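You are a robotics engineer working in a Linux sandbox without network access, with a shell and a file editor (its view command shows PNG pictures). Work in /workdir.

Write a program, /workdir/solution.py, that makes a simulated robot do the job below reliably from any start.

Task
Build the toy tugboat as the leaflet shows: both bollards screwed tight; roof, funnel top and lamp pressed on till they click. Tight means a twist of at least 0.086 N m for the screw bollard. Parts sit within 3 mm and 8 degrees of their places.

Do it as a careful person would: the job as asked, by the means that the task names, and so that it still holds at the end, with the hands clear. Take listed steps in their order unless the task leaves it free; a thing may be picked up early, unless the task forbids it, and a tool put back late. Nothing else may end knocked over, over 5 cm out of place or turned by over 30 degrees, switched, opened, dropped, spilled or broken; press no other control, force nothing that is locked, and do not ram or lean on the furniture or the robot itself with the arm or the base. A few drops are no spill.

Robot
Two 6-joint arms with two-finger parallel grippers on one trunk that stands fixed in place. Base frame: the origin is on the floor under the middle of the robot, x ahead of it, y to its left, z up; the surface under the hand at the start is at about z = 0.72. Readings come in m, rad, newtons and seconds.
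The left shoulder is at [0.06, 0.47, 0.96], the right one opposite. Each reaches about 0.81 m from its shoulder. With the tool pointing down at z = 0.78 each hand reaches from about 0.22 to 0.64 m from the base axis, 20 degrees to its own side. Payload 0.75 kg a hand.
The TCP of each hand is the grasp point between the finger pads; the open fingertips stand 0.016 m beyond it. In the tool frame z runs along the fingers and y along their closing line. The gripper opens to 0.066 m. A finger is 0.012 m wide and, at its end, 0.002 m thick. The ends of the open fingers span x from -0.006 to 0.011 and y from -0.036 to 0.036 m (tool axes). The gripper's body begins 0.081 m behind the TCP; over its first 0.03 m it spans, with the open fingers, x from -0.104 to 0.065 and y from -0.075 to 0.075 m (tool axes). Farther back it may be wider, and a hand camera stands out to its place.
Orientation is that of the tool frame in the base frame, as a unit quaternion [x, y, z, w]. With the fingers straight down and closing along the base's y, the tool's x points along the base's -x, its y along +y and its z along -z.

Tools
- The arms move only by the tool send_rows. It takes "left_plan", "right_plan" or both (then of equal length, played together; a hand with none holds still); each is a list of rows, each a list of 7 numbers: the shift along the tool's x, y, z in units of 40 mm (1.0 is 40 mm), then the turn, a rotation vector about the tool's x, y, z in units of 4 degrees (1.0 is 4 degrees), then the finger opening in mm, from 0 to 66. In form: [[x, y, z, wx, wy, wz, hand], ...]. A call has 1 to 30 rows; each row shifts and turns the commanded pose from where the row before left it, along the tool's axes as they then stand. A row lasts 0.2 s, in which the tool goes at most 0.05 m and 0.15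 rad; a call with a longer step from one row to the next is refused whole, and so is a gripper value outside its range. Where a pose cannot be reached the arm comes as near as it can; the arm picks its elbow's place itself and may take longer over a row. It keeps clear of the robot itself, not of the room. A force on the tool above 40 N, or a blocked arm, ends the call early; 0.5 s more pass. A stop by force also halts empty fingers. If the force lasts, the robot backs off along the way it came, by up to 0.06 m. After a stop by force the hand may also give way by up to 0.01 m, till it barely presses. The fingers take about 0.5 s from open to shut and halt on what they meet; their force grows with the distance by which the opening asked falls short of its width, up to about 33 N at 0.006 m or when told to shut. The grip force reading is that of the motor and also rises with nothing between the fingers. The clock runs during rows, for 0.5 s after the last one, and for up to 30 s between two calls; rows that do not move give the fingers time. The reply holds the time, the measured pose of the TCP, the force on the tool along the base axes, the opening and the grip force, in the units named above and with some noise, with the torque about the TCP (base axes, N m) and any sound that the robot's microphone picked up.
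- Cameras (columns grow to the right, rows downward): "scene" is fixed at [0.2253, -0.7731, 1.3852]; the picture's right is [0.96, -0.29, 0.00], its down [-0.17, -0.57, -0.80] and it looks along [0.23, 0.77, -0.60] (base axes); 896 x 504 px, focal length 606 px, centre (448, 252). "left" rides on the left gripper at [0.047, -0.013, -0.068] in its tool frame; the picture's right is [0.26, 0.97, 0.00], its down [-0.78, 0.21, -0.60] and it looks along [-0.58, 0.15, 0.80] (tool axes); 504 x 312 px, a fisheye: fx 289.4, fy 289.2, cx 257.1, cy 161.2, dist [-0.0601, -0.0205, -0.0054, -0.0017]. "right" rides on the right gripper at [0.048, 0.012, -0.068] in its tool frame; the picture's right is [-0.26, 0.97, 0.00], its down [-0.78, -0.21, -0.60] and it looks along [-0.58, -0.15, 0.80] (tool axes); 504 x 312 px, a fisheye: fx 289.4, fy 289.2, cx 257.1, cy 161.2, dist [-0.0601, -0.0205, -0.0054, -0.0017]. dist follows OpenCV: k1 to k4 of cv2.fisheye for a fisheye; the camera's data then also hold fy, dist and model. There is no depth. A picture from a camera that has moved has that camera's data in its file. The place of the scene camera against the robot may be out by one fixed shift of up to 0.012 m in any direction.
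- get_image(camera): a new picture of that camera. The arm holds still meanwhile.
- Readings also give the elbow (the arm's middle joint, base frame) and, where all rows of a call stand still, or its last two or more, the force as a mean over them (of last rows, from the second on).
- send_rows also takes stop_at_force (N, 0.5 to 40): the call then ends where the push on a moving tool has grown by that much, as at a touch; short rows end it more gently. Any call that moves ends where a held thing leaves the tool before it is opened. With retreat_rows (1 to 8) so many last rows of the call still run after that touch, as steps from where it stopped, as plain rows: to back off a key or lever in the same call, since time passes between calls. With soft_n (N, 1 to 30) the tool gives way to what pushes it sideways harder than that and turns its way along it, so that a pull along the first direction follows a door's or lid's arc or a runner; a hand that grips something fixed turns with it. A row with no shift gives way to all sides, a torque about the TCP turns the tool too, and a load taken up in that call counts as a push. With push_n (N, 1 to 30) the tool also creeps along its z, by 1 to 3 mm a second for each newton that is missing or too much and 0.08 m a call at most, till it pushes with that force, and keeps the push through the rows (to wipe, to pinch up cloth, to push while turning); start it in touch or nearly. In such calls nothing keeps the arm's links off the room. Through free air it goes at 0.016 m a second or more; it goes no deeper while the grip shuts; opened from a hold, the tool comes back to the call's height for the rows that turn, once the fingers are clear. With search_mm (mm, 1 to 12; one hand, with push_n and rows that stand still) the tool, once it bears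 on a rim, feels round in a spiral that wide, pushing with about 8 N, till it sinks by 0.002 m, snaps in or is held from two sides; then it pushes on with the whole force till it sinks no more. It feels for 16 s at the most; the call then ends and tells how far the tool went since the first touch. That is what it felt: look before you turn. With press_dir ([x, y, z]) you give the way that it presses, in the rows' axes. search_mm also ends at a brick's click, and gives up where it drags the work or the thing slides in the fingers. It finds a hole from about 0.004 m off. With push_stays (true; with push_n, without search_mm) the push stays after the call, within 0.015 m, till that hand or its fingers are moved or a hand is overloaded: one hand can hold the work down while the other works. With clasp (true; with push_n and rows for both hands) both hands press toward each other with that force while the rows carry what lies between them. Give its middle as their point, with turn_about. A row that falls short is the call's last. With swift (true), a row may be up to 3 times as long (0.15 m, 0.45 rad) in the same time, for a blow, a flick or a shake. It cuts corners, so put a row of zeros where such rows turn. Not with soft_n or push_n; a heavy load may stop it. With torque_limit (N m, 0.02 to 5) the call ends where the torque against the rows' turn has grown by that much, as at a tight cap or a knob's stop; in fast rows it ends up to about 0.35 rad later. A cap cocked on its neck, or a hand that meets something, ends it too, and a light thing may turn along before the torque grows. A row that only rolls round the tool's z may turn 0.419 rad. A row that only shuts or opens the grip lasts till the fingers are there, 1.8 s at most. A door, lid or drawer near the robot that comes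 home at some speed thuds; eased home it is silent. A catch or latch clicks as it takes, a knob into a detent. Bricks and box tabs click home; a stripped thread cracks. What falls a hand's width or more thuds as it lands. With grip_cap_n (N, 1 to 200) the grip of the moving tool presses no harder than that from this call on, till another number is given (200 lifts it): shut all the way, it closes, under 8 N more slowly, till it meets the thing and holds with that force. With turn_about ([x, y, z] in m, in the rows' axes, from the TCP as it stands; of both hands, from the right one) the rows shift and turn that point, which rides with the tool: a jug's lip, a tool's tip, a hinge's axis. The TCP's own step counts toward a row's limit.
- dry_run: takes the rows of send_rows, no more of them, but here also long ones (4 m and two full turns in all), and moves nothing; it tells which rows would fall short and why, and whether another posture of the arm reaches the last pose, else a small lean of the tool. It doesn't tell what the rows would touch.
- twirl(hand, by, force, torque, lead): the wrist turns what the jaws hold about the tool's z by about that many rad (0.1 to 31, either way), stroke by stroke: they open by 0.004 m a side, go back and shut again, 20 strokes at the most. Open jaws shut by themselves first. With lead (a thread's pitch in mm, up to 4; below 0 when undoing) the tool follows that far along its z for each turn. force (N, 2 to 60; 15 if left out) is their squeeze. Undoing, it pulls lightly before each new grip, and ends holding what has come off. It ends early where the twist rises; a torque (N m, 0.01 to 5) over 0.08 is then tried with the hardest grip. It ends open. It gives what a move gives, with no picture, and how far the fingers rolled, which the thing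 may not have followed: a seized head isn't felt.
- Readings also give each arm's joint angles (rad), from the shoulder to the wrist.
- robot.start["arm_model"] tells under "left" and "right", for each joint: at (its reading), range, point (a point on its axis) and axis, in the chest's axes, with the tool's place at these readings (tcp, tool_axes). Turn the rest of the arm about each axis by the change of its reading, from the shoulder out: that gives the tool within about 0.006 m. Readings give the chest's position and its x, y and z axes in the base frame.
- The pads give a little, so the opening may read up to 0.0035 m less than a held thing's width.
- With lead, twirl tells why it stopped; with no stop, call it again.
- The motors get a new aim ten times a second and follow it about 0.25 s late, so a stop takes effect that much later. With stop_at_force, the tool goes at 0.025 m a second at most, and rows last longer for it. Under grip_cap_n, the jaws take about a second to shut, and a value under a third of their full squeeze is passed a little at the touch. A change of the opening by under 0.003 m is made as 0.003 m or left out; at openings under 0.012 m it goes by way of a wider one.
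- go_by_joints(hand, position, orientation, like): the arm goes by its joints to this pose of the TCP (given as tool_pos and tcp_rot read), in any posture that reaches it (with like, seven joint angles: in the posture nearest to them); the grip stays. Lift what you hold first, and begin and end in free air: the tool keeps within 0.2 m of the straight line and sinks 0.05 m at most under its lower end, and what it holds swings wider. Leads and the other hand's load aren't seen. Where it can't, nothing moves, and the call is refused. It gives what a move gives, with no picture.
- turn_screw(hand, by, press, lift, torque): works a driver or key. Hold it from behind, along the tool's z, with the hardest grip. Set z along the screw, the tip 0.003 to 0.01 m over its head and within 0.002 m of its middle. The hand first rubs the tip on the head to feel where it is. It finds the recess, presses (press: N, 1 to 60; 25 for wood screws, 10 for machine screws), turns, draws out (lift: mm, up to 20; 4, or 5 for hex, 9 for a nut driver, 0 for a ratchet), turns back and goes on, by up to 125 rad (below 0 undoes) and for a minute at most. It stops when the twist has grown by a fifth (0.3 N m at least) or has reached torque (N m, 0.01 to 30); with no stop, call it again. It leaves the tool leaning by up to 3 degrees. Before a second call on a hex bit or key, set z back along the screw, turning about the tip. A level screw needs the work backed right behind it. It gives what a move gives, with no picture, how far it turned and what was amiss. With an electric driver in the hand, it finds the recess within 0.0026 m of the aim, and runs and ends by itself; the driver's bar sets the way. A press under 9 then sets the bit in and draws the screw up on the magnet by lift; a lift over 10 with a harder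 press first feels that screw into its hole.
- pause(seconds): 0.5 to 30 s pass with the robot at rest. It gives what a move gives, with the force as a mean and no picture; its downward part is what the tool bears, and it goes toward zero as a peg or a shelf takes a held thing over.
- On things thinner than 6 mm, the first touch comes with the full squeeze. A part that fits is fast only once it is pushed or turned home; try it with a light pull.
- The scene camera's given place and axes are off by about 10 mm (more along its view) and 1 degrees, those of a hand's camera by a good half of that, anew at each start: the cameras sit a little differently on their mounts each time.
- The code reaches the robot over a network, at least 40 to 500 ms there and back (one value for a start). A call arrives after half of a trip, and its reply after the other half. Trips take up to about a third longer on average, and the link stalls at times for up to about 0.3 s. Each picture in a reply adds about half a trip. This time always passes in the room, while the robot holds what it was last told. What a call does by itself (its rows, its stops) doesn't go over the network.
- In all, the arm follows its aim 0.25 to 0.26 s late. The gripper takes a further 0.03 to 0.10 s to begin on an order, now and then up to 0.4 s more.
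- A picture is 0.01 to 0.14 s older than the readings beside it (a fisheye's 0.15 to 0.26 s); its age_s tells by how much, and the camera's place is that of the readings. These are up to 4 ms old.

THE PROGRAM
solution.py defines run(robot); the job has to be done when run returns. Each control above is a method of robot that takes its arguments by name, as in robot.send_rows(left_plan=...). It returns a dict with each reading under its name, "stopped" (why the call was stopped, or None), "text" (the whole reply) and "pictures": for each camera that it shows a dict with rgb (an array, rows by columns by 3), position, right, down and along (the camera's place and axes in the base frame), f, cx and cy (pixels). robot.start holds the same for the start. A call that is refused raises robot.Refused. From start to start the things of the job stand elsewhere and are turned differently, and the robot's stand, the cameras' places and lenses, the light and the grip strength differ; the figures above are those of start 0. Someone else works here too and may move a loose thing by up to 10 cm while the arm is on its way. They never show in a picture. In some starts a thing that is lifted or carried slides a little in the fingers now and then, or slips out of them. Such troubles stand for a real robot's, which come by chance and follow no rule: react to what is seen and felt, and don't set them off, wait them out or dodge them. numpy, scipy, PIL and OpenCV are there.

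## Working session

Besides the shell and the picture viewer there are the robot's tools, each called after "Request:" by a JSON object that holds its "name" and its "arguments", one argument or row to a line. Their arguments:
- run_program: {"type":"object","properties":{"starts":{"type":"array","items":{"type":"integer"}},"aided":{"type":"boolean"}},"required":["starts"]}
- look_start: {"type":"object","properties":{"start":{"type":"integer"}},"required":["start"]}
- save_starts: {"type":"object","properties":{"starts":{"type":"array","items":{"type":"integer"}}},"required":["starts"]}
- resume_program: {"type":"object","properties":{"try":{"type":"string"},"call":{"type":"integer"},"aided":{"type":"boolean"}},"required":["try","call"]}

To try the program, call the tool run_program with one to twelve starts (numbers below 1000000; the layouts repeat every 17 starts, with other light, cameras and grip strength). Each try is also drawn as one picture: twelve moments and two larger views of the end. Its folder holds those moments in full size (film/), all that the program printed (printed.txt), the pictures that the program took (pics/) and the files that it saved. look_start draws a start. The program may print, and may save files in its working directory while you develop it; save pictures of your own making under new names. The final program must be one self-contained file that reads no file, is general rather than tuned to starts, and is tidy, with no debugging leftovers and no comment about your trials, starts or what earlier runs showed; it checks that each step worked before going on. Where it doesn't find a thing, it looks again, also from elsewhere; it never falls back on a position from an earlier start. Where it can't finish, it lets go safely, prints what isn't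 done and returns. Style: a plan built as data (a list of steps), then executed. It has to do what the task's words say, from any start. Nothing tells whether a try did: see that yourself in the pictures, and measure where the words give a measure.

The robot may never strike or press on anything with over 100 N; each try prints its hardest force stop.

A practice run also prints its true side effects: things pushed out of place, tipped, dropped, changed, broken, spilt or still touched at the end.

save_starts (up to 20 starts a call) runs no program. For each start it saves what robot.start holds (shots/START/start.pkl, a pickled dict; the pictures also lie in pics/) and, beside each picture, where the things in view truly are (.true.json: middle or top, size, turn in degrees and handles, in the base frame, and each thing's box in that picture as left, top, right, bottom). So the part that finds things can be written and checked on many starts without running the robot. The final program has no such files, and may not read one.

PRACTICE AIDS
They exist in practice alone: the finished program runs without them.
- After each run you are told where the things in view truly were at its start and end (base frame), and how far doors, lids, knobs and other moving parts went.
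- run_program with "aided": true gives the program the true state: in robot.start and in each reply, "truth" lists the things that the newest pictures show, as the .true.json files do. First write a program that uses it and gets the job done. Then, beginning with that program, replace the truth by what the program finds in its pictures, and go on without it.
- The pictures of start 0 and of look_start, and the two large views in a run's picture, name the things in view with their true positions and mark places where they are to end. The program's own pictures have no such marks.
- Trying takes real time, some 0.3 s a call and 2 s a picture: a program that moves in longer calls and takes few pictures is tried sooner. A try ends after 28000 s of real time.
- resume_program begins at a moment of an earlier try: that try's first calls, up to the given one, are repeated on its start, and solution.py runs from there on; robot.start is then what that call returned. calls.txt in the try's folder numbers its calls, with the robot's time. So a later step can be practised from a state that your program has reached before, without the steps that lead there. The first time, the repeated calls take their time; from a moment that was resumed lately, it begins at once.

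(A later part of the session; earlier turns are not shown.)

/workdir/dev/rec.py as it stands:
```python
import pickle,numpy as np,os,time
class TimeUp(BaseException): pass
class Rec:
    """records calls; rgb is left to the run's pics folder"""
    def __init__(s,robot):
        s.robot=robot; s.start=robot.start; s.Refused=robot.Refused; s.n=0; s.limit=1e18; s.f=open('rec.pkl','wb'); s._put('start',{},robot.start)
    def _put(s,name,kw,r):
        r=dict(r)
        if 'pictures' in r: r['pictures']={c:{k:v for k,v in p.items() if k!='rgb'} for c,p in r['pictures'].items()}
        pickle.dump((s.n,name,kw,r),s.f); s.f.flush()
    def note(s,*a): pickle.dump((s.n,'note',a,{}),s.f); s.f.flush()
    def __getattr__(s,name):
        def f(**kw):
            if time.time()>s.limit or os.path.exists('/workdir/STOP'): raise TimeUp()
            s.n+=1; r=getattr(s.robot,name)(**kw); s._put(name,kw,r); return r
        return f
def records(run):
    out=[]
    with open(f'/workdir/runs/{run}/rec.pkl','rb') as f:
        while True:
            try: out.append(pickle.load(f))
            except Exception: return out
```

```bash
cd /workdir; cat src/plan.py; cat dev/t91.py; cat dev/emu.py
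```

```text
from bench import *
# ---------------------------------------------------------------- choosing grips

FINGER_TOLL = np.array([np.inf, 14, 6, 2, 0.7, 0.2, 0])
PALM_TOLL = np.array([np.inf, np.inf, 30, 10, 4, 1, 0])
RELAY_TOLL, CRAMPED, SWING_STEP = 7.0, 10.0, 0.13
STROKES = ((40 * MM, 7 * MM, 0.0), (40 * MM, 5 * MM, 1.5), (22 * MM, 3.3 * MM, 5.0))
FINGER_END = np.concatenate([np.linspace(*FINGERS[1].vertices[edge], 100) for edge in FINGERS[1].edges[FINGERS[1].sharp]])
FINGER_END = FINGER_END[np.unique(np.round(FINGER_END / (0.5 * MM)), axis=0, return_index=True)[1]]
FINGER_END = FINGER_END[FINGER_END[:, 2] > 0]
PUSH_TURNS = Rotation.from_euler("ZYZ", np.random.default_rng(0).uniform((-1.2, 2.0, -np.pi), (1.2, np.pi, np.pi), (90000, 3))).as_matrix()
PICK_GAP, RELEASE_GAP, PICK_RISE = 4 * MM, 2 * MM, 30 * MM


def strain(arm, tools):
    """The toll for holding the tool in some poses; it grows near the ends of the joints' travel and near poses that failed."""
    joints = arm.joints_at(tools)
    near = np.stack([(joints[..., 1] - 1.12) / 0.11, (0.75 - joints[..., 2]) / 0.39, (0.7 - joints[..., 4]) / 0.44,
                     (joints[..., 4] - 1.7) / 0.4, (np.abs(joints[..., 3]) - 1.3) / 1.1, (np.abs(joints[..., 5]) - 2.2) / 0.75], -1)
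    toll = 4 * (np.maximum(near, 0) ** 2).sum(-1) + 3 * (1 + tools[..., 2, 2]) + 0.05 * joints[..., 5] ** 2
    for pose in arm.shunned:
        close = np.linalg.norm(tools[..., :2, 3] - pose[:2, 3], axis=-1) < 0.02
        toll += 4 * close * np.exp(-((tools[..., :3, :3] - pose[:3, :3]) ** 2).sum((-1, -2)) / 0.2)
    return np.where(((joints > JOINT_LOW) & (joints < JOINT_HIGH)).all(-1), toll, np.inf)


class Grips:
    """Ways to hold a part: poses of the tool in the part's frame, each with a width and a toll."""

    def __init__(self, kind, held=None):
        ways = [held] if held else [(tool, pinch.width, pinch.toll) for pinch in kind.pinches for tool in pinch.tools]
        self.kind, self.twins, self.held = kind, np.array(kind.twins), bool(held)
        self.tools, self.widths, self.tolls = map(np.array, zip(*ways))

    def possible(self, pose):
        """The pairs of a twin and a grip in which the hand comes from above and keeps clear of the part itself."""
        part = Part(self.kind, frame(rot=pose[:3, :3]))
        tools = part.pose @ self.twins[:, None] @ self.tools
        roll = np.abs(tools[..., 2, 1])
        twin, grip = np.nonzero((tools[..., 2, 2] < -0.2) & (roll < (0.36 if self.kind.repeats == ROUND else 0.75)))
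        toll = self.tolls[grip] + 25 * np.maximum(roll[twin, grip] - 0.13, 0)
        if self.held:
            return twin, grip, toll
        alone = Ground([part], floor=-1, corner=(-0.17, -0.17), size=(340, 340))
        for width in np.unique(self.widths[grip]):
            some = self.widths[grip] == width
            poses = tools[twin[some], grip[some]]
            gap, grazing = (2 * PICK_GAP, 30) if np.abs(poses[:, 2, 1]).min() > 0.25 else (PICK_GAP, np.inf)
            palm = np.concatenate([PALM_POINTS, PALM_POINTS * (1, -1, 1), paired(KNUCKLE_POINTS, width + 2 * gap)])
            toll[some] += PALM_TOLL[alone.room(poses, palm)] + np.where(alone.room(poses, paired(FINGER_POINTS, width + 2 * gap)), 0, grazing)
        keep = np.isfinite(toll)
        return twin[keep], grip[keep], toll[keep]


class Station:
    """A part's pose, with the least toll and the best twin for each arm and grip there."""

    def __init__(self, arms, grips, pose, rise=PICK_RISE, gap=PICK_GAP, possible=None):
        self.arms, self.grips, self.pose, self.gap = arms, grips, pose, gap
        self.twin, self.grip, toll = possible or grips.possible(pose)
        self.tools = pose @ grips.twins[self.twin] @ grips.tools[self.grip]
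        self.tolls = np.array([toll + (strain(arm, self.tools) + strain(arm, lifted(self.tools, rise))) / 2 for arm in arms])

    def among(self, ground):
        """Add the toll for coming near other things."""
        for arm, tolls in zip(self.arms, self.tolls):
            for width in np.unique(self.grips.widths):
                some, opening = np.isfinite(tolls) & (self.grips.widths[self.grip] == width), width + 2 * self.gap
                tolls[some] += FINGER_TOLL[ground.room(self.tools[some], paired(FINGER_POINTS, opening))]
                some &= np.isfinite(tolls)
                tolls[some] += PALM_TOLL[ground.room(self.tools[some], palm_points(arm, opening))]
        return self

    @property
    def least(self):
        least = np.full((len(self.arms), len(self.grips.tools)), np.inf)
        for row, tolls in zip(least, self.tolls):
            np.minimum.at(row, self.grip, tolls)
        return least

    def best_twin(self, arm, grip):
        return self.grips.twins[self.twin[np.where(self.grip == grip, self.tolls[arm], np.inf).argmin()]]


class Move:
    """One carry of a part: by which arm, in which grip, and to which spot on the board if not to its seat."""

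    def __init__(self, part, start, end, relay=None, extra=0.0):
        tolls = start.least + end.least
        arm, grip = np.unravel_index(tolls.argmin(), tolls.shape)
        self.part, self.relay, self.toll = part, relay, tolls.min() + extra
        if np.isfinite(self.toll):
            self.arm, self.width = start.arms[arm], start.grips.widths[grip]
            self.tool = start.best_twin(arm, grip) @ start.grips.tools[grip]


def free_spots(bench, ground, kind, rest):
    """Poses in which a part, lying as in `rest`, can be put down on the board with room around it."""
    on_end = abs(rest[2, 2]) > 0.9
    yaws = np.radians(np.arange(0, 360 / kind.repeats if on_end else 360, 30))
    rest = frame(rot=rest[:3, :3])
    rest = shifted(rest, -UP * carry(rest, kind.shape.vertices)[:, 2].min())
    places = [frame((x, y, 0), rot_z(yaw)) for x in np.arange(-0.28, 0.281, 0.035) for y in np.arange(-0.15, 0.151, 0.03) for yaw in yaws]
    places = np.array(places) @ rest
    corners = np.array(list(np.ndindex(2, 2, 2))) * (kind.shape.high - kind.shape.low) + kind.shape.low
    placed = corners @ places[:, :3, :3].transpose(0, 2, 1) + places[:, None, :3, 3]
    poses = bench.board.pose @ places[(np.abs(placed[..., :2]) < BOARD.shape.high[:2] - 8 * MM).all((1, 2))]
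    for spot in bench.blocked:
        poses = poses[np.linalg.norm(poses[:, :2, 3] - spot[:2], axis=1) > 0.03]
    return poses[ground.room(lifted(poses, 0.014), kind.shape.skin(7 * MM)) == AMPLE]


def best_spot(bench, ground, grips, arms, rests, toll_of, limit=np.inf):
    """The spot on the board for which `toll_of` its station is least."""
    stations = []
    for rest in rests:
        possible = grips.possible(rest)
        stations += [Station(arms, grips, pose, possible=possible) for pose in free_spots(bench, ground, grips.kind, rest)]
    bounds, best = [toll_of(station) for station in stations], (limit, None)
    for index in np.argsort(bounds)[:60]:
        if bounds[index] < best[0] - 0.5:
            best = min(best, (toll_of(stations[index].among(ground)), stations[index]), key=lambda pair: pair[0])
    return best[1]


def pick_toll(bench, part, ground):
    return Station(bench.arms, Grips(part.kind), part.pose).among(ground).least.min()


def plan_move(bench, part, seat, rise, coming=()):
    """The best next move of a part toward its seat: straight there, or to a spot where it can be gripped anew.

    With parts that are `coming` before it, the move is to a spot that they leave within reach."""
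    grips, ground, arms = Grips(part.kind), bench.ground(part), bench.arms
    later = bench.ground(part, coming=coming) if coming else ground
    start, end = Station(arms, grips, part.pose).among(ground), Station(arms, grips, seat, rise, RELEASE_GAP).among(later)
    move, first, last = Move(part, start, end, extra=np.inf if coming else 0.0), start.least, end.least
    limit = move.toll - RELAY_TOLL
    if limit > first.min() + last.min() + 1:
        rests = [rest for rest in part.kind.rests if rest[2, 2] > 0.9 or abs(rest[2, 2]) < 0.1 and not part.upright]
        for onward in (lambda least: (least + last).min(), lambda least: 50 + np.minimum(least.min(1), 9).sum()):
            spot = best_spot(bench, later, grips, arms, rests, lambda spot: (spot.least + first).min() + onward(spot.least), limit)
            if spot is not None:
                return Move(part, start, spot, spot.pose, RELAY_TOLL + onward(spot.least))
    return move


def plan_turn(bench, part, seat):
    """A grip in which a part can be turned on the spot toward a seat's heading, and by what share of the way."""
    grips, ground = Grips(part.kind), bench.ground(part)
    start, angle, choices = Station(bench.arms, grips, part.pose).among(ground), wrap(heading(seat) - heading(part.pose)), []
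    for share in (1, 0.6, 0.3):
        end = Station(bench.arms, grips, spun(part.pose, angle * share, part.pose[:3, 3])).among(ground)
        choices.append((Move(part, start, end, extra=10 / share + 4 * abs(angle) * share), share))
    move, share = min(choices, key=lambda choice: choice[0].toll)
    if not np.isfinite(move.toll):
        raise Setback(f"the {part.kind.name} cannot be turned")
    return move, share


def push_ends(bench, part, coming):
    """The shifts along the board that take a part to where it is easier to grip, with their tolls, the best first."""
    ground, later, grips = bench.ground(part), bench.ground(part, coming=coming), Grips(part.kind)
    skin, ends = part.shape.skin(4 * MM), []
    poses = [spun(part.pose, turn, part.middle) for turn in ((0,) if part.kind.repeats == ROUND and part.upright else (-0.25, 0.25))]
    possible = [grips.possible(pose) for pose in poses]

    def toll_at(shift, ground):
        return max(Station(bench.arms, grips, shifted(pose, shift), possible=ways).among(ground).least.min()
                   for pose, ways in zip(poses, possible))

    def on_board(shift):
        return (np.abs(carry(inverse(bench.board.pose), part.middle + shift)) < BOARD.shape.high - 0.01)[:2].all()

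    limit = toll_at(np.zeros(3), later) - 3
    for way in (rot_z(angle)[:, 0] for angle in np.radians(range(0, 360, 10))):
        before = np.inf
        for length in np.arange(0.02, 0.17, 0.015):
            room = ground.room(np.array([shifted(part.pose, way * gone + UP * 3 * MM) for gone in np.arange(0, length, 0.005)]), skin)
            if room.min() < min(room[0], 3) or on_board(0) and not on_board(way * length):
                break
            toll = toll_at(way * length, later)
            if coming and toll > RELAY_TOLL:
                toll = min(toll, toll_at(way * length, ground) + RELAY_TOLL)
            if toll < limit:
                ends.append((max(toll, min(before, toll + 10)) + 40 * length, way * length))
            if max(toll, before) < 3:
                break
            before = toll
    return sorted(ends, key=lambda end: end[0])[:8]


def stirs(bench, part):
    """Short shifts that only serve to make a part lie otherwise, with tolls that favour open ground within easy reach."""
    shifts = np.array([rot_z(angle) @ (0.035, 0, 0) for angle in np.radians(range(0, 360, 30))])
    depths = bench.ground(part).depth(np.array([shifted(part.pose, shift) for shift in shifts]), part.shape.skin(4 * MM))
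    beyond = np.min([np.abs(np.hypot(*(part.middle + shifts - arm.base[:3, 3]).T[:2]) - 0.48) for arm in bench.arms], 0)
    return sorted(zip(300 * depths + 100 * beyond, shifts), key=lambda end: end[0])


class Stroke:
    """The best way for a fingertip to push a part a little way along the board, or to draw it by its hollow.

    The tip goes `depth` below the part's top. A finger that leans over the part would ride up on it."""

    def __init__(self, arms, ground, part, shift, depth, limit):
        self.shift, self.depth, self.toll, self.arm = shift, depth, limit, None
        self.ground, self.alone = ground, Ground([part], floor=-1, corner=part.middle[:2] - 0.17, size=(340, 340))
        way, middle = unit(shift), np.append(part.middle[:2], part.top - depth)
        rear = middle + way * (((carry(part.pose, part.shape.vertices) - middle) @ way).min() - 2.5 * MM)
        for arm, side in ((arm, side) for side in (0, -0.55, 0.55, -1, 1) for arm in arms):
            opening, turns = abs(side) * WIDE_OPEN, rot_z(arm.bearing(middle)) @ PUSH_TURNS
            ends = paired(FINGER_END, opening)
            ends = ends[ends[:, 1] * side >= 0]
            turns = turns[arm.reaches(frames(middle - turns @ ends.mean(0), turns))][:3000]
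            rise, ahead = turns[:, 2] @ ends.T, way @ turns @ ends.T
            lowest = rise.min(1)
            rise -= lowest[:, None]
            below, level, above = (np.where(rise < depth + more * MM, ahead, -1) for more in (-1.5, 0, 1.5))
            overhang = 10 * np.maximum((above.max(1) - below.max(1)) / (3 * MM) - 0.3, 0) ** 2
            self.weigh(arm, opening, turns, ends[level.argmax(1)], rear - np.outer(lowest, UP), overhang, 0.0)
            if part.upright and part.kind.hollow and depth < 4 * MM:
                tips = (rise < depth) @ ends / (rise < depth).sum(1, keepdims=True)
                spare = part.kind.hollow - 2 * MM - (np.linalg.norm(ends - tips[:, None], axis=2) * (rise < depth)).max(1)
                spots = middle + np.outer(spare / 2, way) - np.outer(lowest, UP)
                self.weigh(arm, opening, turns, tips, spots, np.where(spare > 0, overhang + 1, np.inf), depth + MM)

    def weigh(self, arm, opening, turns, tips, spots, extra, dip):
        """Try turns of the tool, each with a tip over a spot and the tool's origin at the height of that spot."""
        tools = frames(spots - (turns @ tips[..., None])[..., 0] * (1, 1, 0), turns)
        tolls, fingers = np.zeros(len(tools)), paired(FINGER_POINTS, opening)
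        for poses in (tools, tools + frame(self.shift) - np.eye(4)):
            toll = np.maximum(strain(arm, poses), strain(arm, lifted(poses, PICK_RISE))) + extra + (opening > 0)
            for table, points in ((FINGER_TOLL, fingers), (PALM_TOLL, palm_points(arm, opening))):
                some = np.maximum(toll, tolls) < self.toll
                toll[some] += table[self.ground.room(poses[some], points)]
            tolls = np.maximum(tolls, toll)
        some = np.flatnonzero(tolls < self.toll)
        some = some[self.alone.room(lifted(tools[some], dip), fingers) > 0]
        if len(some):
            best = some[tolls[some].argmin()]
            self.toll, self.arm, self.opening, self.tool, self.tip = tolls[best], arm, opening, tools[best], tips[best]
            self.extra = extra[best], dip  #DEV


def plan_push(bench, part, ends):
    """The first of the strokes that take a part to the best of some ends, or None."""
    ground, best = bench.ground(part), (np.inf, None)
    for first, depth, extra in STROKES:
        for end_toll, shift in ends:
            length, strokes = np.linalg.norm(shift), []
            stops = np.array([0, *np.linspace(min(first, length), length, int(max(length - first, 0) / STROKES[0][0] + 1.9))]) / length
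            for start, stop in zip(stops, stops[1:]):
                there = Part(part.kind, shifted(part.pose, shift * start))
                strokes.append(Stroke(bench.arms, ground, there, shift * (stop - start), depth, best[0] - end_toll - extra - 0.5))
                if strokes[-1].arm is None:
                    break
            else:
                best = end_toll + extra + max(stroke.toll for stroke in strokes), strokes[0]
    return best[1]


def plan_swing(arms, ground, centre, opening):
    """The longest clockwise swing of a hand round an upright line: the arm, and its poses at steps of SWING_STEP."""
    swings = []
    for arm, tilt in ((arm, tilt) for arm in arms for tilt in np.radians(range(-20, 56, 5))):
        yaws = arm.bearing(centre) + np.arange(np.pi, -np.pi, -SWING_STEP)
        poses = np.array([frame(centre, tool_turn(yaw, tilt)) @ frame(-PAD) for yaw in yaws])
        tolls = np.maximum(strain(arm, poses), strain(arm, lifted(poses, PICK_RISE)))
        free = np.flatnonzero(tolls < 6)
        free = free[(ground.room(poses[free], paired(FINGER_POINTS, opening)) > 3) & (ground.room(poses[free], palm_points(arm, opening)) > 4)]
        for good in (free[tolls[free] < limit] for limit in (1.5, 2.5, 4, 6)):
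            for run in np.split(good, np.flatnonzero(np.diff(good) > 1) + 1):
                spare = max(len(run) - int(np.pi / SWING_STEP), 0) // 2
                run = run[spare:len(run) - spare]
                if len(run) > 6:
                    swings.append((len(run) * (1 - 1.2 * abs(tilt)) - 3 * tolls[run].max(), arm, poses[run]))
    if not swings:
        raise Setback("no hand can swing round the bollard")
    return max(swings, key=lambda swing: swing[0])[1:]
from harness import *
import json
class R: n=0; Refused=RuntimeError
def mk(run,state):
    H.robot=R(); H.log=sys.stdout
    Arm.read=lambda s,r:setattr(s,'joints',np.array([0,.2,1.5,0,1.4,0.]))
    r=R(); r.start={}; job=H.job=Job(r); restore(job,f'/workdir/runs/{run}/state{state}.pkl'); return job
def shots_of(job,run,nums,opening=0.066):
    import glob
    out=[]
    for n in nums:
        f=glob.glob(f'/workdir/runs/{run}/pics/{n:03d}_*.png')[0]; arm=[a for a in job.bench.arms if a.side in f][0]
        d=json.load(open(f[:-4]+'.json')); d['rgb']=cv2.imread(f)[...,::-1]; p=Picture(d)
        arm.joints=arm.angles=joints_for(inverse(arm.shoulder)@p.given@inverse(arm.nominal_mount)); arm.opening=opening; arm.trim=np.eye(4)
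        arm.photograph=lambda:p; out.append(job.bench.look(arm))
    return out
if __name__=='__main__':
    os.chdir('/tmp'); job=mk('043_start344','0237'); B=job.bench; B.lose(B.loose(PENNANT)[0])
    for nums in ([600,603,606],[609,612,615]):
        shots=shots_of(job,'043_start344',nums); spot=np.array([.5505,-.014]); t=time.time()
        layers=Layers(shots,B.parts,spot-.15,spot+.15,2*MM)
        for rest in (0,1): print([(round(s,2),(p[:3,3]/MM).round()) for s,p in layers.guesses(PENNANT,rest,4)],[(round(w,2),(p.pose[:3,3]/MM).round()) for w,p in suspects(layers,shots,B.parts,PENNANT,rest,1,False)])
        print([(round(w,2),(p.pose[:3,3]/MM).round(),np.degrees(lean(p.pose))) for w,p in leaners(layers,shots,B.parts,PENNANT)],time.time()-t)
    print(B.search(shots,spot-.15,spot+.15,SURE,fallen=True)); p=B.loose(PENNANT)[0]
    step=[s for s in STEPS if s.name=='pennant'][0]; m=plan_move(B,p,job.seat(step),step.depth+HOVER+4*MM); print(m.toll,m.relay,pick_toll(B,p,B.ground(p)))
"""feed the pictures of a try without logs to the program; the arms are ideal between pictures"""
from harness import *
import json,glob
class Fake:
    n=0; Refused=RuntimeError
def emulate(run,out='/tmp/emu'):
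    files=[f for f in sorted(glob.glob(f'/workdir/runs/{run}/pics/*.png'),key=lambda f:int(os.path.basename(f).split('_')[0])) if not os.path.basename(f).startswith('000_')]
    os.makedirs(out,exist_ok=True); os.chdir(out); H.robot=Fake(); H.log=open('log.txt','w'); width=[0.02]
    def load(f):
        d=json.load(open(f[:-4]+'.json')); d['rgb']=cv2.imread(f)[...,::-1]; return Picture(d)
    def read(self,reply):
        self.joints=self.angles=joints_for(inverse(self.shoulder)@load(f'/workdir/runs/{run}/pics/000_{self.side}.png').given@inverse(self.nominal_mount)); self.opening=0.066; self.force=np.zeros(3); self.twist=0
    def send(self,aims,**o):
        self.aim=np.array(aims[-1]); self.joints=self.aim+self.lag(self.joints,self.way); self.opening=self.grip or width[0]-0.5*MM
    def photograph(self):
        if not files or self.side not in files[0]: raise TimeUp()
        f=files.pop(0); H.robot.n=int(os.path.basename(f).split('_')[0]); p=load(f)
        self.joints=self.angles=joints_for(inverse(self.shoulder)@p.given@inverse(self.nominal_mount)); self.aim=self.joints-self.lag(self.joints,self.way); return p
    real=Hand.close_on
    def close_on(self,move): width[0]=move.width; return real(self,move)
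    Arm.read,Arm.send,Arm.photograph,Arm.get_in_step,Hand.close_on=read,send,photograph,lambda s:None,close_on
    r=Fake(); r.start={}; H.job=job=Job(r); job.files=files; return job
if __name__=='__main__':
    job=emulate(sys.argv[1]); last=int(sys.argv[2]); job.files[:]=[f for f in job.files if int(os.path.basename(f).split('_')[0])<=last]
    try: job.build()
    except TimeUp: pass
```

```bash
cd /workdir; ls runs/044_start116/pics | grep png | awk -F_ '$1+0>=1050' | sort -n | tr '\n' ' '; cat mont.py; cat runs/044_start116/printed.txt; ls runs/044_start116
```

```text
1050_right.png 1055_right.png 1060_right.png 1062_right.png 1075_right.png 1078_right.png 1086_right.png 1090_right.png 1092_right.png 1103_right.png 1106_right.png 1112_right.png 1118_right.png 1120_right.png 1128_right.png 1141_right.png 1144_right.png 1149_right.png 1154_right.png 1156_right.png 1164_right.png 1175_right.png 1187_right.png 1198_right.png 1210_right.png 1222_right.png 1230_right.png 1244_right.png 1261_right.png 1266_right.png 1268_right.png 1275_right.png 1277_right.png 1283_right.png 1290_right.png 1293_right.png 1296_right.png 1301_right.png 1307_right.png 1311_right.png 1313_right.png 1321_right.png 1325_right.png 1330_right.png 1334_right.png 1336_right.png 1347_right.png 1362_right.png 1367_right.png 1373_left.png 1377_left.png 1381_left.png 1383_left.png 1396_left.png 1401_right.png 1404_right.png 1409_left.png 1412_left.png import cv2,numpy as np,sys
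def mont(ims,out,cols=2,scale=1.8,rot=False,labels=None):
    L=[]
    for i,im in enumerate(ims):
        if isinstance(im,str): im=cv2.imread(im)
        if rot: im=im[::-1,::-1]
        im=cv2.resize(np.ascontiguousarray(im),None,fx=scale,fy=scale,interpolation=cv2.INTER_CUBIC)
        if labels: cv2.putText(im,str(labels[i]),(4,16),0,0.55,(0,255,255),1,cv2.LINE_AA)
        L.append(im)
    h=max(i.shape[0] for i in L); w=max(i.shape[1] for i in L)
    L=[np.pad(i,((0,h-i.shape[0]),(0,w-i.shape[1]),(0,0))) for i in L]
    while len(L)%cols: L.append(L[0]*0)
    cv2.imwrite(out,np.vstack([np.hstack(L[k:k+cols]) for k in range(0,len(L),cols)]))
if __name__=='__main__':
    import os
    mont(sys.argv[4:],sys.argv[1],int(sys.argv[2]),float(sys.argv[3]),labels=[os.path.basename(p) for p in sys.argv[4:]])
deck: the deck is not where it was
lamp: the lamp did not go in
lamp: something is in the way of the lamp
lamp: the lamp is not where it was
The tugboat is built.
calls.txt
film
film.png
pics
printed.txt
solution.py
```

```bash
cd /workdir; P=runs/044_start116/pics; python3 mont.py v/a.png 3 1.0 $P/1112_right.png $P/1118_right.png $P/1120_right.png $P/1128_right.png $P/1141_right.png $P/1144_right.png $P/1149_right.png $P/1154_right.png $P/1156_right.png $P/1164_right.png $P/1210_right.png $P/1261_right.png
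```

```text
(no output)
```

View /workdir/v/a.png

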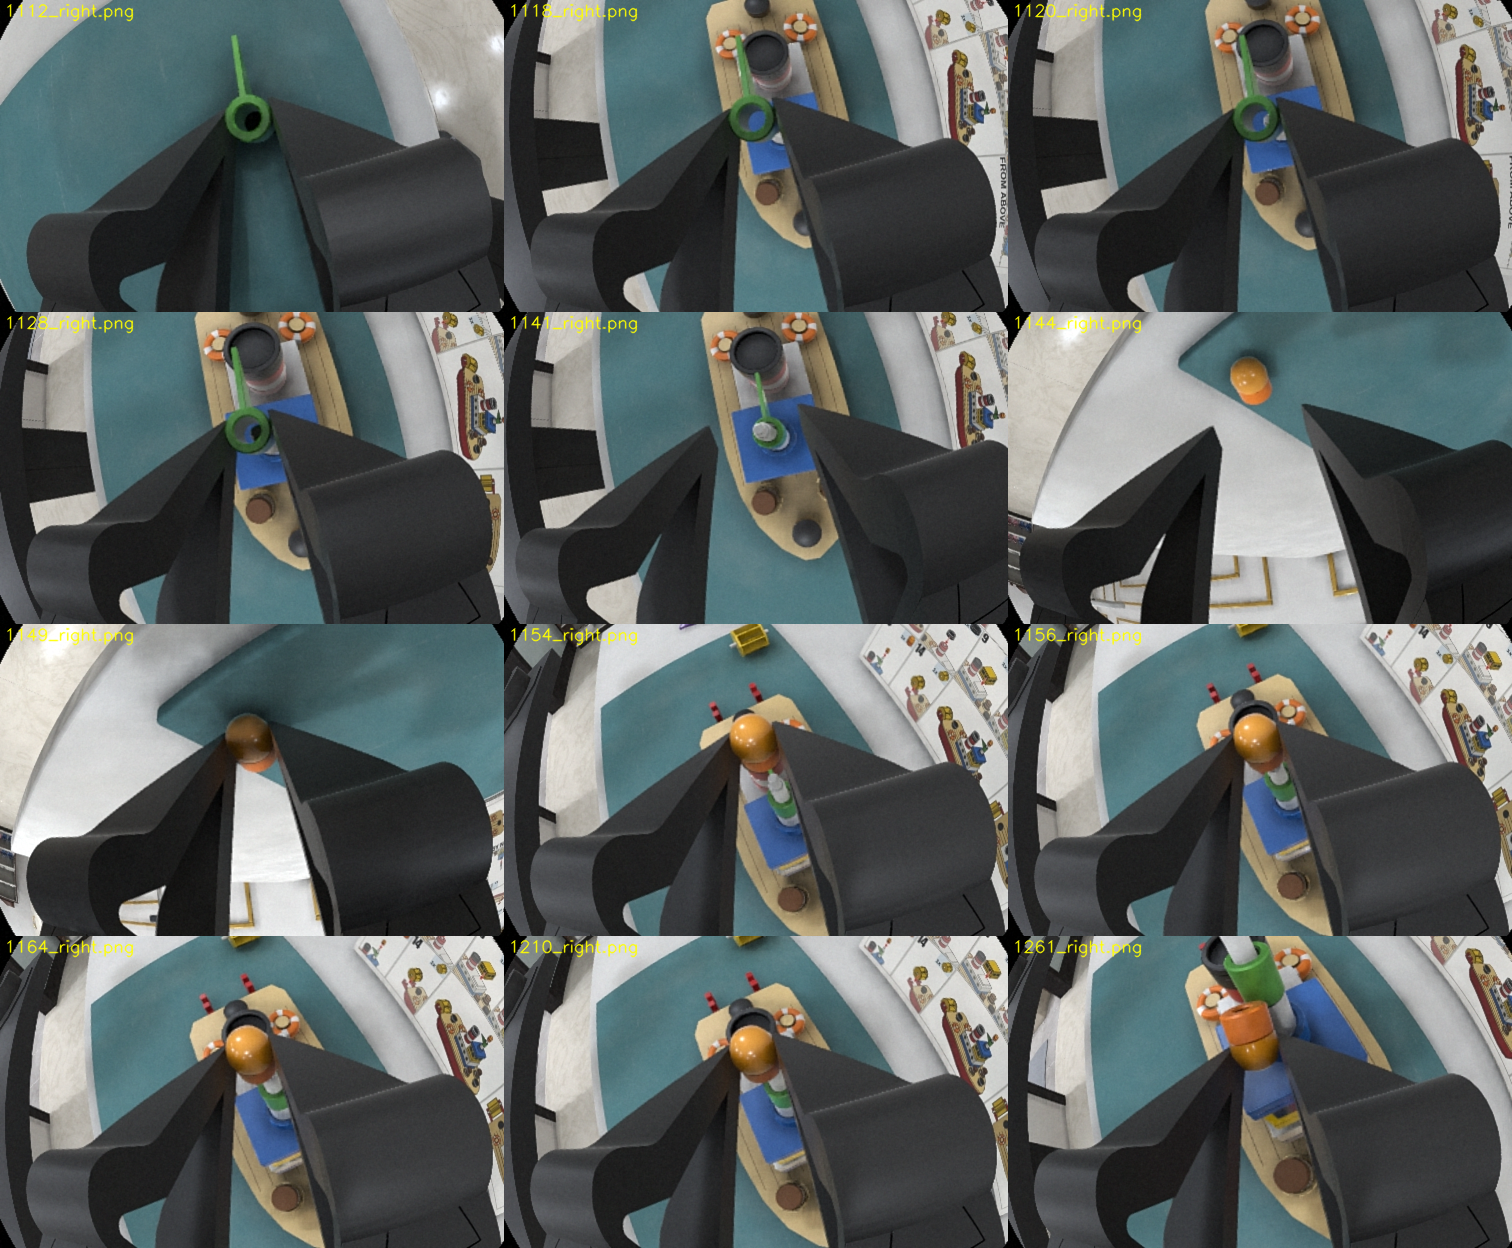

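```bash
cd /workdir; P=runs/044_start116/pics; python3 mont.py v/a.png 3 1.0 $P/1175_right.png $P/1187_right.png $P/1198_right.png $P/1222_right.png $P/1230_right.png $P/1244_right.png $P/1266_right.png $P/1268_right.png $P/1334_right.png $P/1336_right.png $P/1362_right.png $P/1367_right.png; sed -n '1,5p' runs/044_start116/calls.txt; wc -l runs/044_start116/calls.txt
```

```text
1 0.9 s go_by_joints
2 4.3 s send_rows
3 5.1 s go_by_joints
4 7.1 s send_rows
5 7.2 s get_image
1346 runs/044_start116/calls.txt
```

View /workdir/v/a.png

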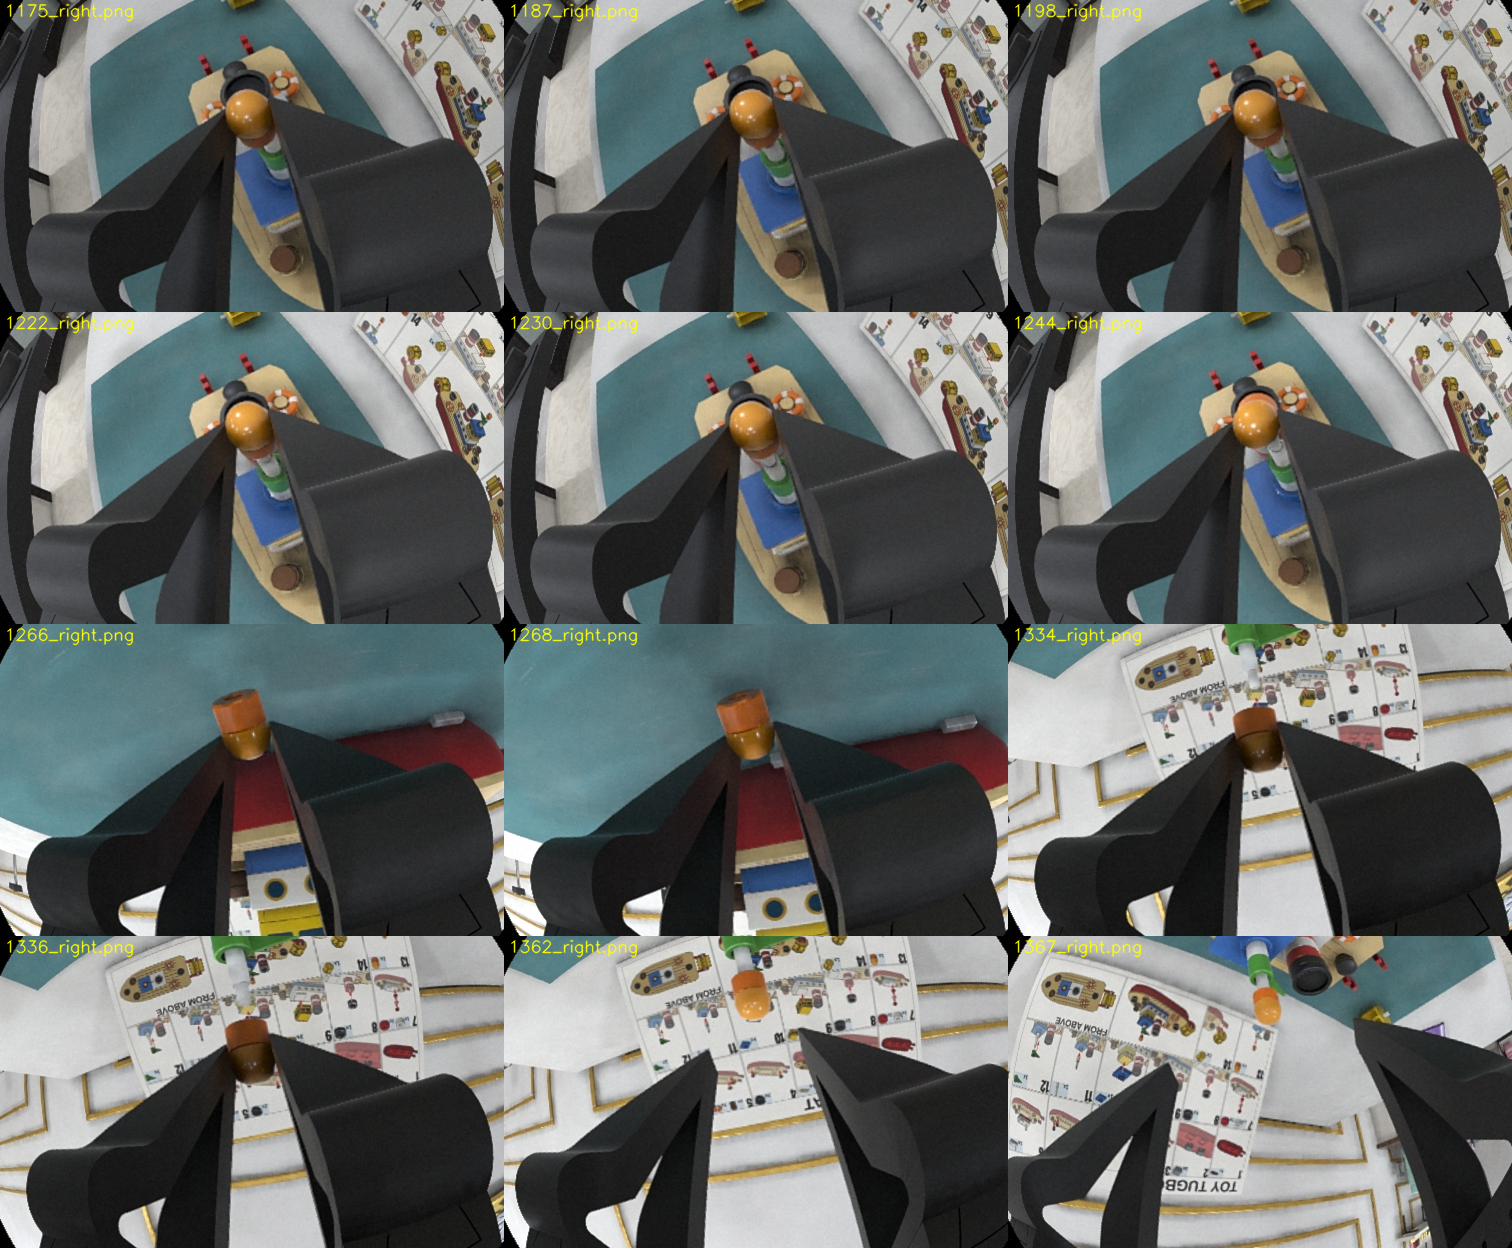

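```bash
cd /workdir; cat runs/044_start114/printed.txt; cat dev/t92.py; ls runs/044_start114/pics | grep png | awk -F_ '$1+0>=880 && $1+0<1100' | sort -n | tr '\n' ' '; cat dev/harness.py
```

```text
funnel top: the funnel top is not where it was
funnel top: the finger did not get down to the funnel top
funnel top: the finger did not get down to the funnel top
funnel top: the finger did not get down to the funnel top
mast: the mast is not where it was
mast: the fingers did not close on the mast
mast: the mast is not where it was
mast: the fingers did not close on the mast
mast: there is no way to grip the mast
mast: the right arm was stopped: right hand out of reach, approached as far as the arm can
mast: the mast is not where it was
Giving up: mast keeps going wrong.
Not done: mast, pennant, lamp, paddle wheel.
from harness import *
import json,glob
run=sys.argv[1]
for n in sys.argv[2:]:
    f=glob.glob(f'/workdir/runs/{run}/pics/{int(n):03d}_*.png')[0]; side='right' if 'right' in f else 'left'
    d=json.load(open(f[:-4]+'.json')); d['rgb']=cv2.imread(f)[...,::-1]; p=Picture(d)
    tool=p.given@inverse(nudge(np.array(MOUNTS[side]))); q=joints_for(inverse(frame(SHOULDERS[side]))@tool)
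    print(n,side,'pad',(carry(tool,PAD)/MM).round(1),'tilt',np.degrees(np.arctan2(-tool[2,0],-tool[2,2])).round(),'z',tool[:3,2].round(2),'q',q.round(2))
880_right.png 894_right.png 898_right.png 904_right.png 908_right.png 910_right.png 920_right.png 935_right.png 938_right.png 943_right.png 947_right.png 950_right.png 966_right.png 969_right.png 974_right.png 978_right.png 980_right.png 997_right.png 1001_right.png 1005_right.png 1012_right.png 1015_right.png 1018_right.png 1021_right.png 1030_right.png 1041_right.png 1050_right.png 1071_right.png 1074_right.png 1077_right.png 1080_right.png 1085_right.png 1090_right.png 1092_right.png """dev harness: logging, overlays and state pickles"""
import sys; sys.path[:0]=['/workdir/src','/workdir/dev','/workdir']
import job as jobmod,pickle,time,os,traceback
from job import *
from rec import Rec,TimeUp
from draw import overlay
np.set_printoptions(linewidth=250,suppress=True,legacy='1.25',precision=2)
U=np.array([MM]*3+[np.pi/180]*3)
KINDS={k.name:k for k in KIT+[HULL,DECK_PLATE,BOARD]}
class H: job=None; robot=None; base=0; log=None
def fmt(x):
    if isinstance(x,Shot):
        n=H.robot.n+H.base; B=H.job.bench
        cv2.imwrite(f'o{n:04d}.jpg',overlay(x.picture,x.camera,[(p.shape,p.pose) for p in B.parts]+x.hand(),reach=2,spacing=3.0)); 
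        pickle.dump(dict(side=x.arm.side,camera=x.camera,mount=x.arm.mount,opening=x.opening,parts=[(p.kind.name,p.pose) for p in B.parts]),open(f'o{n:04d}.pkl','wb'))
        return f'o{n:04d}'
    if isinstance(x,np.ndarray): return '['+' '.join(f'{v:.1f}' for v in (x/U if x.shape==(6,) else x.ravel()))+']'
    if isinstance(x,list): return '['+','.join(fmt(v) for v in x)+']'
    if isinstance(x,tuple): return '/'.join(fmt(v) for v in x)
    if isinstance(x,(float,np.floating)): return f'{x:.2f}'
    return str(x)
def note(*a):
    H.log and H.log.write(f'{H.robot.n+H.base:4d} '+' '.join(fmt(x) for x in a)+'\n'); H.log and H.log.flush()
for m in list(sys.modules.values()):
    if getattr(m,'__file__',None) and '/workdir/src' in m.__file__: m.note=note
def save(job,tag):
    B=job.bench; P=B.parts; ix=lambda p:None if p is None else P.index(p); n=H.robot.n+H.base
    st=dict(n=n,arms=[{k:v for k,v in a.__dict__.items() if k!='link'} for a in B.arms],parts=[(p.kind.name,p.pose,p.fitted) for p in P],missing=[k.name for k in B.missing],
        hull=ix(B.hull),board=ix(B.board),leads=B.leads,done={k:ix(p) for k,p in job.fitted.items() if p in P},hand={k:v for k,v in job.hand.__dict__.items() if k not in('bench','arm','part')},arm=job.hand.arm and job.hand.arm.side,part=ix(job.hand.part))
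    pickle.dump(st,open(f'state{n:04d}.pkl','wb')); note('== saved',tag)
def restore(job,path):
    st=pickle.load(open(path,'rb')); B=job.bench; H.base=st['n']
    for a,d in zip(B.arms,st['arms']): a.__dict__.update(d)
    B.parts=[Part(KINDS[k],p) for k,p,f in st['parts']]
    for p,x in zip(B.parts,st['parts']): p.fitted=x[2]
    g=lambda i:None if i is None else B.parts[i]
    B.missing=[KINDS[k] for k in st['missing']]; B.hull,B.board=g(st['hull']),g(st['board']); B.leads=st.get('leads',[]); job.fitted={k:g(i) for k,i in st['done'].items()}
    job.hand.__dict__.update(st['hand']); job.hand.part=g(st['part']); job.hand.arm=st['arm'] and [a for a in B.arms if a.side==st['arm']][0]
def begin(robot,state=None):
    H.robot=Rec(robot); H.log=open('log.txt','w'); H.job=job=Job(H.robot)
    if state: restore(job,state)
    open('base','w').write(str(H.base))
    return job
def dev_run(robot,skip=(),limit=100,state=None,until=None):
    """the real job, but a failed step does not end it"""
    job=begin(robot,state); H.robot.limit=time.time()+limit*60; t0=time.time()
    STEPS[:]=[s for s in STEPS if not any(k in s.name for k in skip)]
    if until: del STEPS[[s.name for s in STEPS].index(until)+1:]
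    real=job.persist; bad=[]
    def persist(name,action,*a):
        if state and name in('survey','clearing the way'): return
        if a and a[0].host not in job.fitted or name in bad: return
        if name=='inspection': STEPS[:]=[s for s in STEPS if s.name in job.fitted]
        try: real(name,action,*a)
        except Exception as e:
            note('!!!! FAILED',name,str(e) if isinstance(e,Setback) else traceback.format_exc()); print('FAILED',name,repr(e)[:200]); bad.append(name)
            if name in('survey','deck') or len(bad)>3 or not isinstance(e,Setback): raise TimeUp()
            if a:
                for q in job.bench.loose(a[0].kind):
                    if q.misfit(job.seat(a[0]))[0]<0.006: q.fitted=True
            try: job.hand.recover()
            except Exception: note('!!!! recover',traceback.format_exc()); raise TimeUp()
        note('time',name,round(job.link.reply['clock']),'real',round(time.time()-t0),'cpu',round(time.process_time())); save(job,name)
    job.persist=persist
    try: job.build(); persist('winding up',job.wind_up)
    except TimeUp: print('TIME UP')
    print('undone',[s.name for s in job.undone],'astray',[s.name for s in job.astray])
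def inject(p,kinds=None):
    """now and then open the fingers in the middle of a carry"""
    real,real_call,seen=Bench.go,Link.call,{}
    rng=np.random.default_rng(int(time.time()*1e6)%2**31+os.getpid()); armed=[]
    def go(self,arm,joints,ground,load=NOTHING):
        part=H.job.hand.part
        if len(load) and part and seen.get(part.kind,0)<KIT.count(part.kind)+(part.kind is DECK_PLATE) and rng.random()<(p.get(part.kind.name,p['*'])):
            seen[part.kind]=seen.get(part.kind,0)+1; armed.append(arm)
        try: return real(self,arm,joints,ground,load)
        finally: armed.clear()
    def call(self,name,**kw):
        if armed and name=='send_rows' and len(kw.get(armed[0].side+'_plan',[]))>4:
            arm=armed.pop(); rows=[list(r) for r in kw[arm.side+'_plan']]; k=int(rng.integers(1,len(rows)-2)); rows=rows[:k+3]
            for r in rows[k:]: r[6]=min(66,arm.opening/MM+6)
            real_call(self,name,**{arm.side+'_plan':rows}); real_call(self,name,**{arm.side+'_plan':[[0]*7]})
            note('!! INJECT',H.job.hand.part.kind.name,k,arm.pose[:3,3]/MM); arm.get_in_step(); raise Setback('injected drop')
        return real_call(self,name,**kw)
    Bench.go,Link.call=go,call
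def lamp_trials(n):
    real,done=Hand.put,[]
    def put(self,step,place,host):
        if step.wobbly and not done:
            done.append(1); take_aim=self.bring(place,step.depth,step.marks,host)
            for k in range(n):
                if k: self.arm.ease_off(); self.come_down(self.goal,self.marks,step.depth+8*MM,step.depth+8*MM); take_aim()
                self.centre(0.5*MM,5); a=(carry(self.arm.pose,self.marks)-carry(self.goal,self.marks))[0]/MM
                self.lower(step.rests+2*MM,4*MM,6*MM,calm=True)
                note('  TRIAL',self.arm.side,a,(carry(self.arm.pose,self.marks)-carry(self.goal,self.marks))[0]/MM,np.degrees(lean(host.pose)))
            self.arm.ease_off(); self.rise()
        return real(self,step,place,host)
    Hand.put=put
def lamp_scan():
    real,done=Hand.put,[]
    def put(self,step,place,host):
        if step.wobbly and not done:
            done.append(1); take_aim=self.bring(place,step.depth,step.marks,host); goal=self.goal; turn=rot_z(heading(goal))
            rel=lambda: turn.T@(carry(self.arm.pose,self.marks)-carry(goal,self.marks))[0]/MM
            note('  SCAN',self.arm.side,'tilt',np.degrees(np.arctan2(-goal[2,0],-goal[2,2])),'hold',step_of(frame(-PAD)@self.hold@frame((0,0,9.5*MM)))[:3]/MM)
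            for k,d in enumerate((0,-1.5,1.5,-3,3,-4.5,-0.75,0.75,-2.25,2.25,-3.75)):
                self.goal=shifted(goal,turn@(d*MM,0,0))
                if k: self.arm.ease_off(); self.come_down(self.goal,self.marks,step.depth+6*MM,step.depth+6*MM)
                self.centre(0.5*MM,5); a=rel()
                self.lower(step.rests+1.5*MM,3*MM,5*MM,calm=True)
                note('  TRIAL',d,a,rel())
            self.arm.ease_off(); self.come_down(goal,self.marks,step.depth+9*MM,step.depth+9*MM); take_aim()
            note('  SCANNED',turn.T@(carry(self.goal,self.marks)-carry(goal,self.marks))[0]/MM)
            self.rise()
        return real(self,step,place,host)
    Hand.put=put
```

```bash
cd /workdir/dev; python3 t92.py 044_start114 943 947 950 966 969 974 978 980 997 1001 1005; cd ..; P=runs/044_start114/pics; python3 mont.py v/a.png 3 1.0 $P/950_right.png $P/966_right.png $P/969_right.png $P/978_right.png $P/980_right.png $P/997_right.png  $P/1001_right.png $P/1005_right.png $P/1012_right.png
```

```text
943 right pad [ 444.3 -324.3  732.6] tilt 32.0 z [-0.06  0.53 -0.84] q [ 0.09  0.65  1.9   0.84  0.8  -2.23]
947 right pad [540.5 -19.3 891.4] tilt 33.0 z [ 0.42  0.35 -0.84] q [ 0.77  0.77  1.01 -0.06  0.78 -0.06]
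950 right pad [554.3  -0.2 873.4] tilt 32.0 z [ 0.42  0.34 -0.84] q [ 0.78  0.91  0.8  -0.08  0.86 -0.04]
966 right pad [546.7  -7.7 851.4] tilt 32.0 z [ 0.42  0.34 -0.84] q [ 0.78  0.87  0.95 -0.08  0.75 -0.04]
969 right pad [ 430.9 -232.   760.1] tilt 31.0 z [-0.22  0.47 -0.85] q [ 0.33  0.66  1.71  0.68  0.96 -2.11]
974 right pad [ 426.8 -219.3  731.2] tilt 32.0 z [-0.22  0.48 -0.85] q [ 0.35  0.74  1.7   0.74  0.91 -2.15]
978 right pad [545.2 -14.  889.4] tilt 33.0 z [ 0.42  0.35 -0.84] q [ 0.77  0.81  0.95 -0.06  0.81 -0.05]
980 right pad [555.1  -1.5 876.6] tilt 33.0 z [ 0.42  0.34 -0.84] q [ 0.77  0.9   0.81 -0.07  0.86 -0.04]
997 right pad [548.2  -8.3 868. ] tilt 32.0 z [ 0.42  0.33 -0.84] q [ 0.78  0.87  0.9  -0.08  0.81 -0.04]
1001 right pad [497.9  11.  901. ] tilt 44.0 z [ 0.69 -0.06 -0.72] q [ 1.03  0.93  0.75 -0.74  1.18  1.21]
1005 right pad [ 650.1 -133.6  772.8] tilt 46.0 z [ 0.43  0.58 -0.69] q [ 0.4   1.    1.09  0.91  0.49 -1.  ]
```

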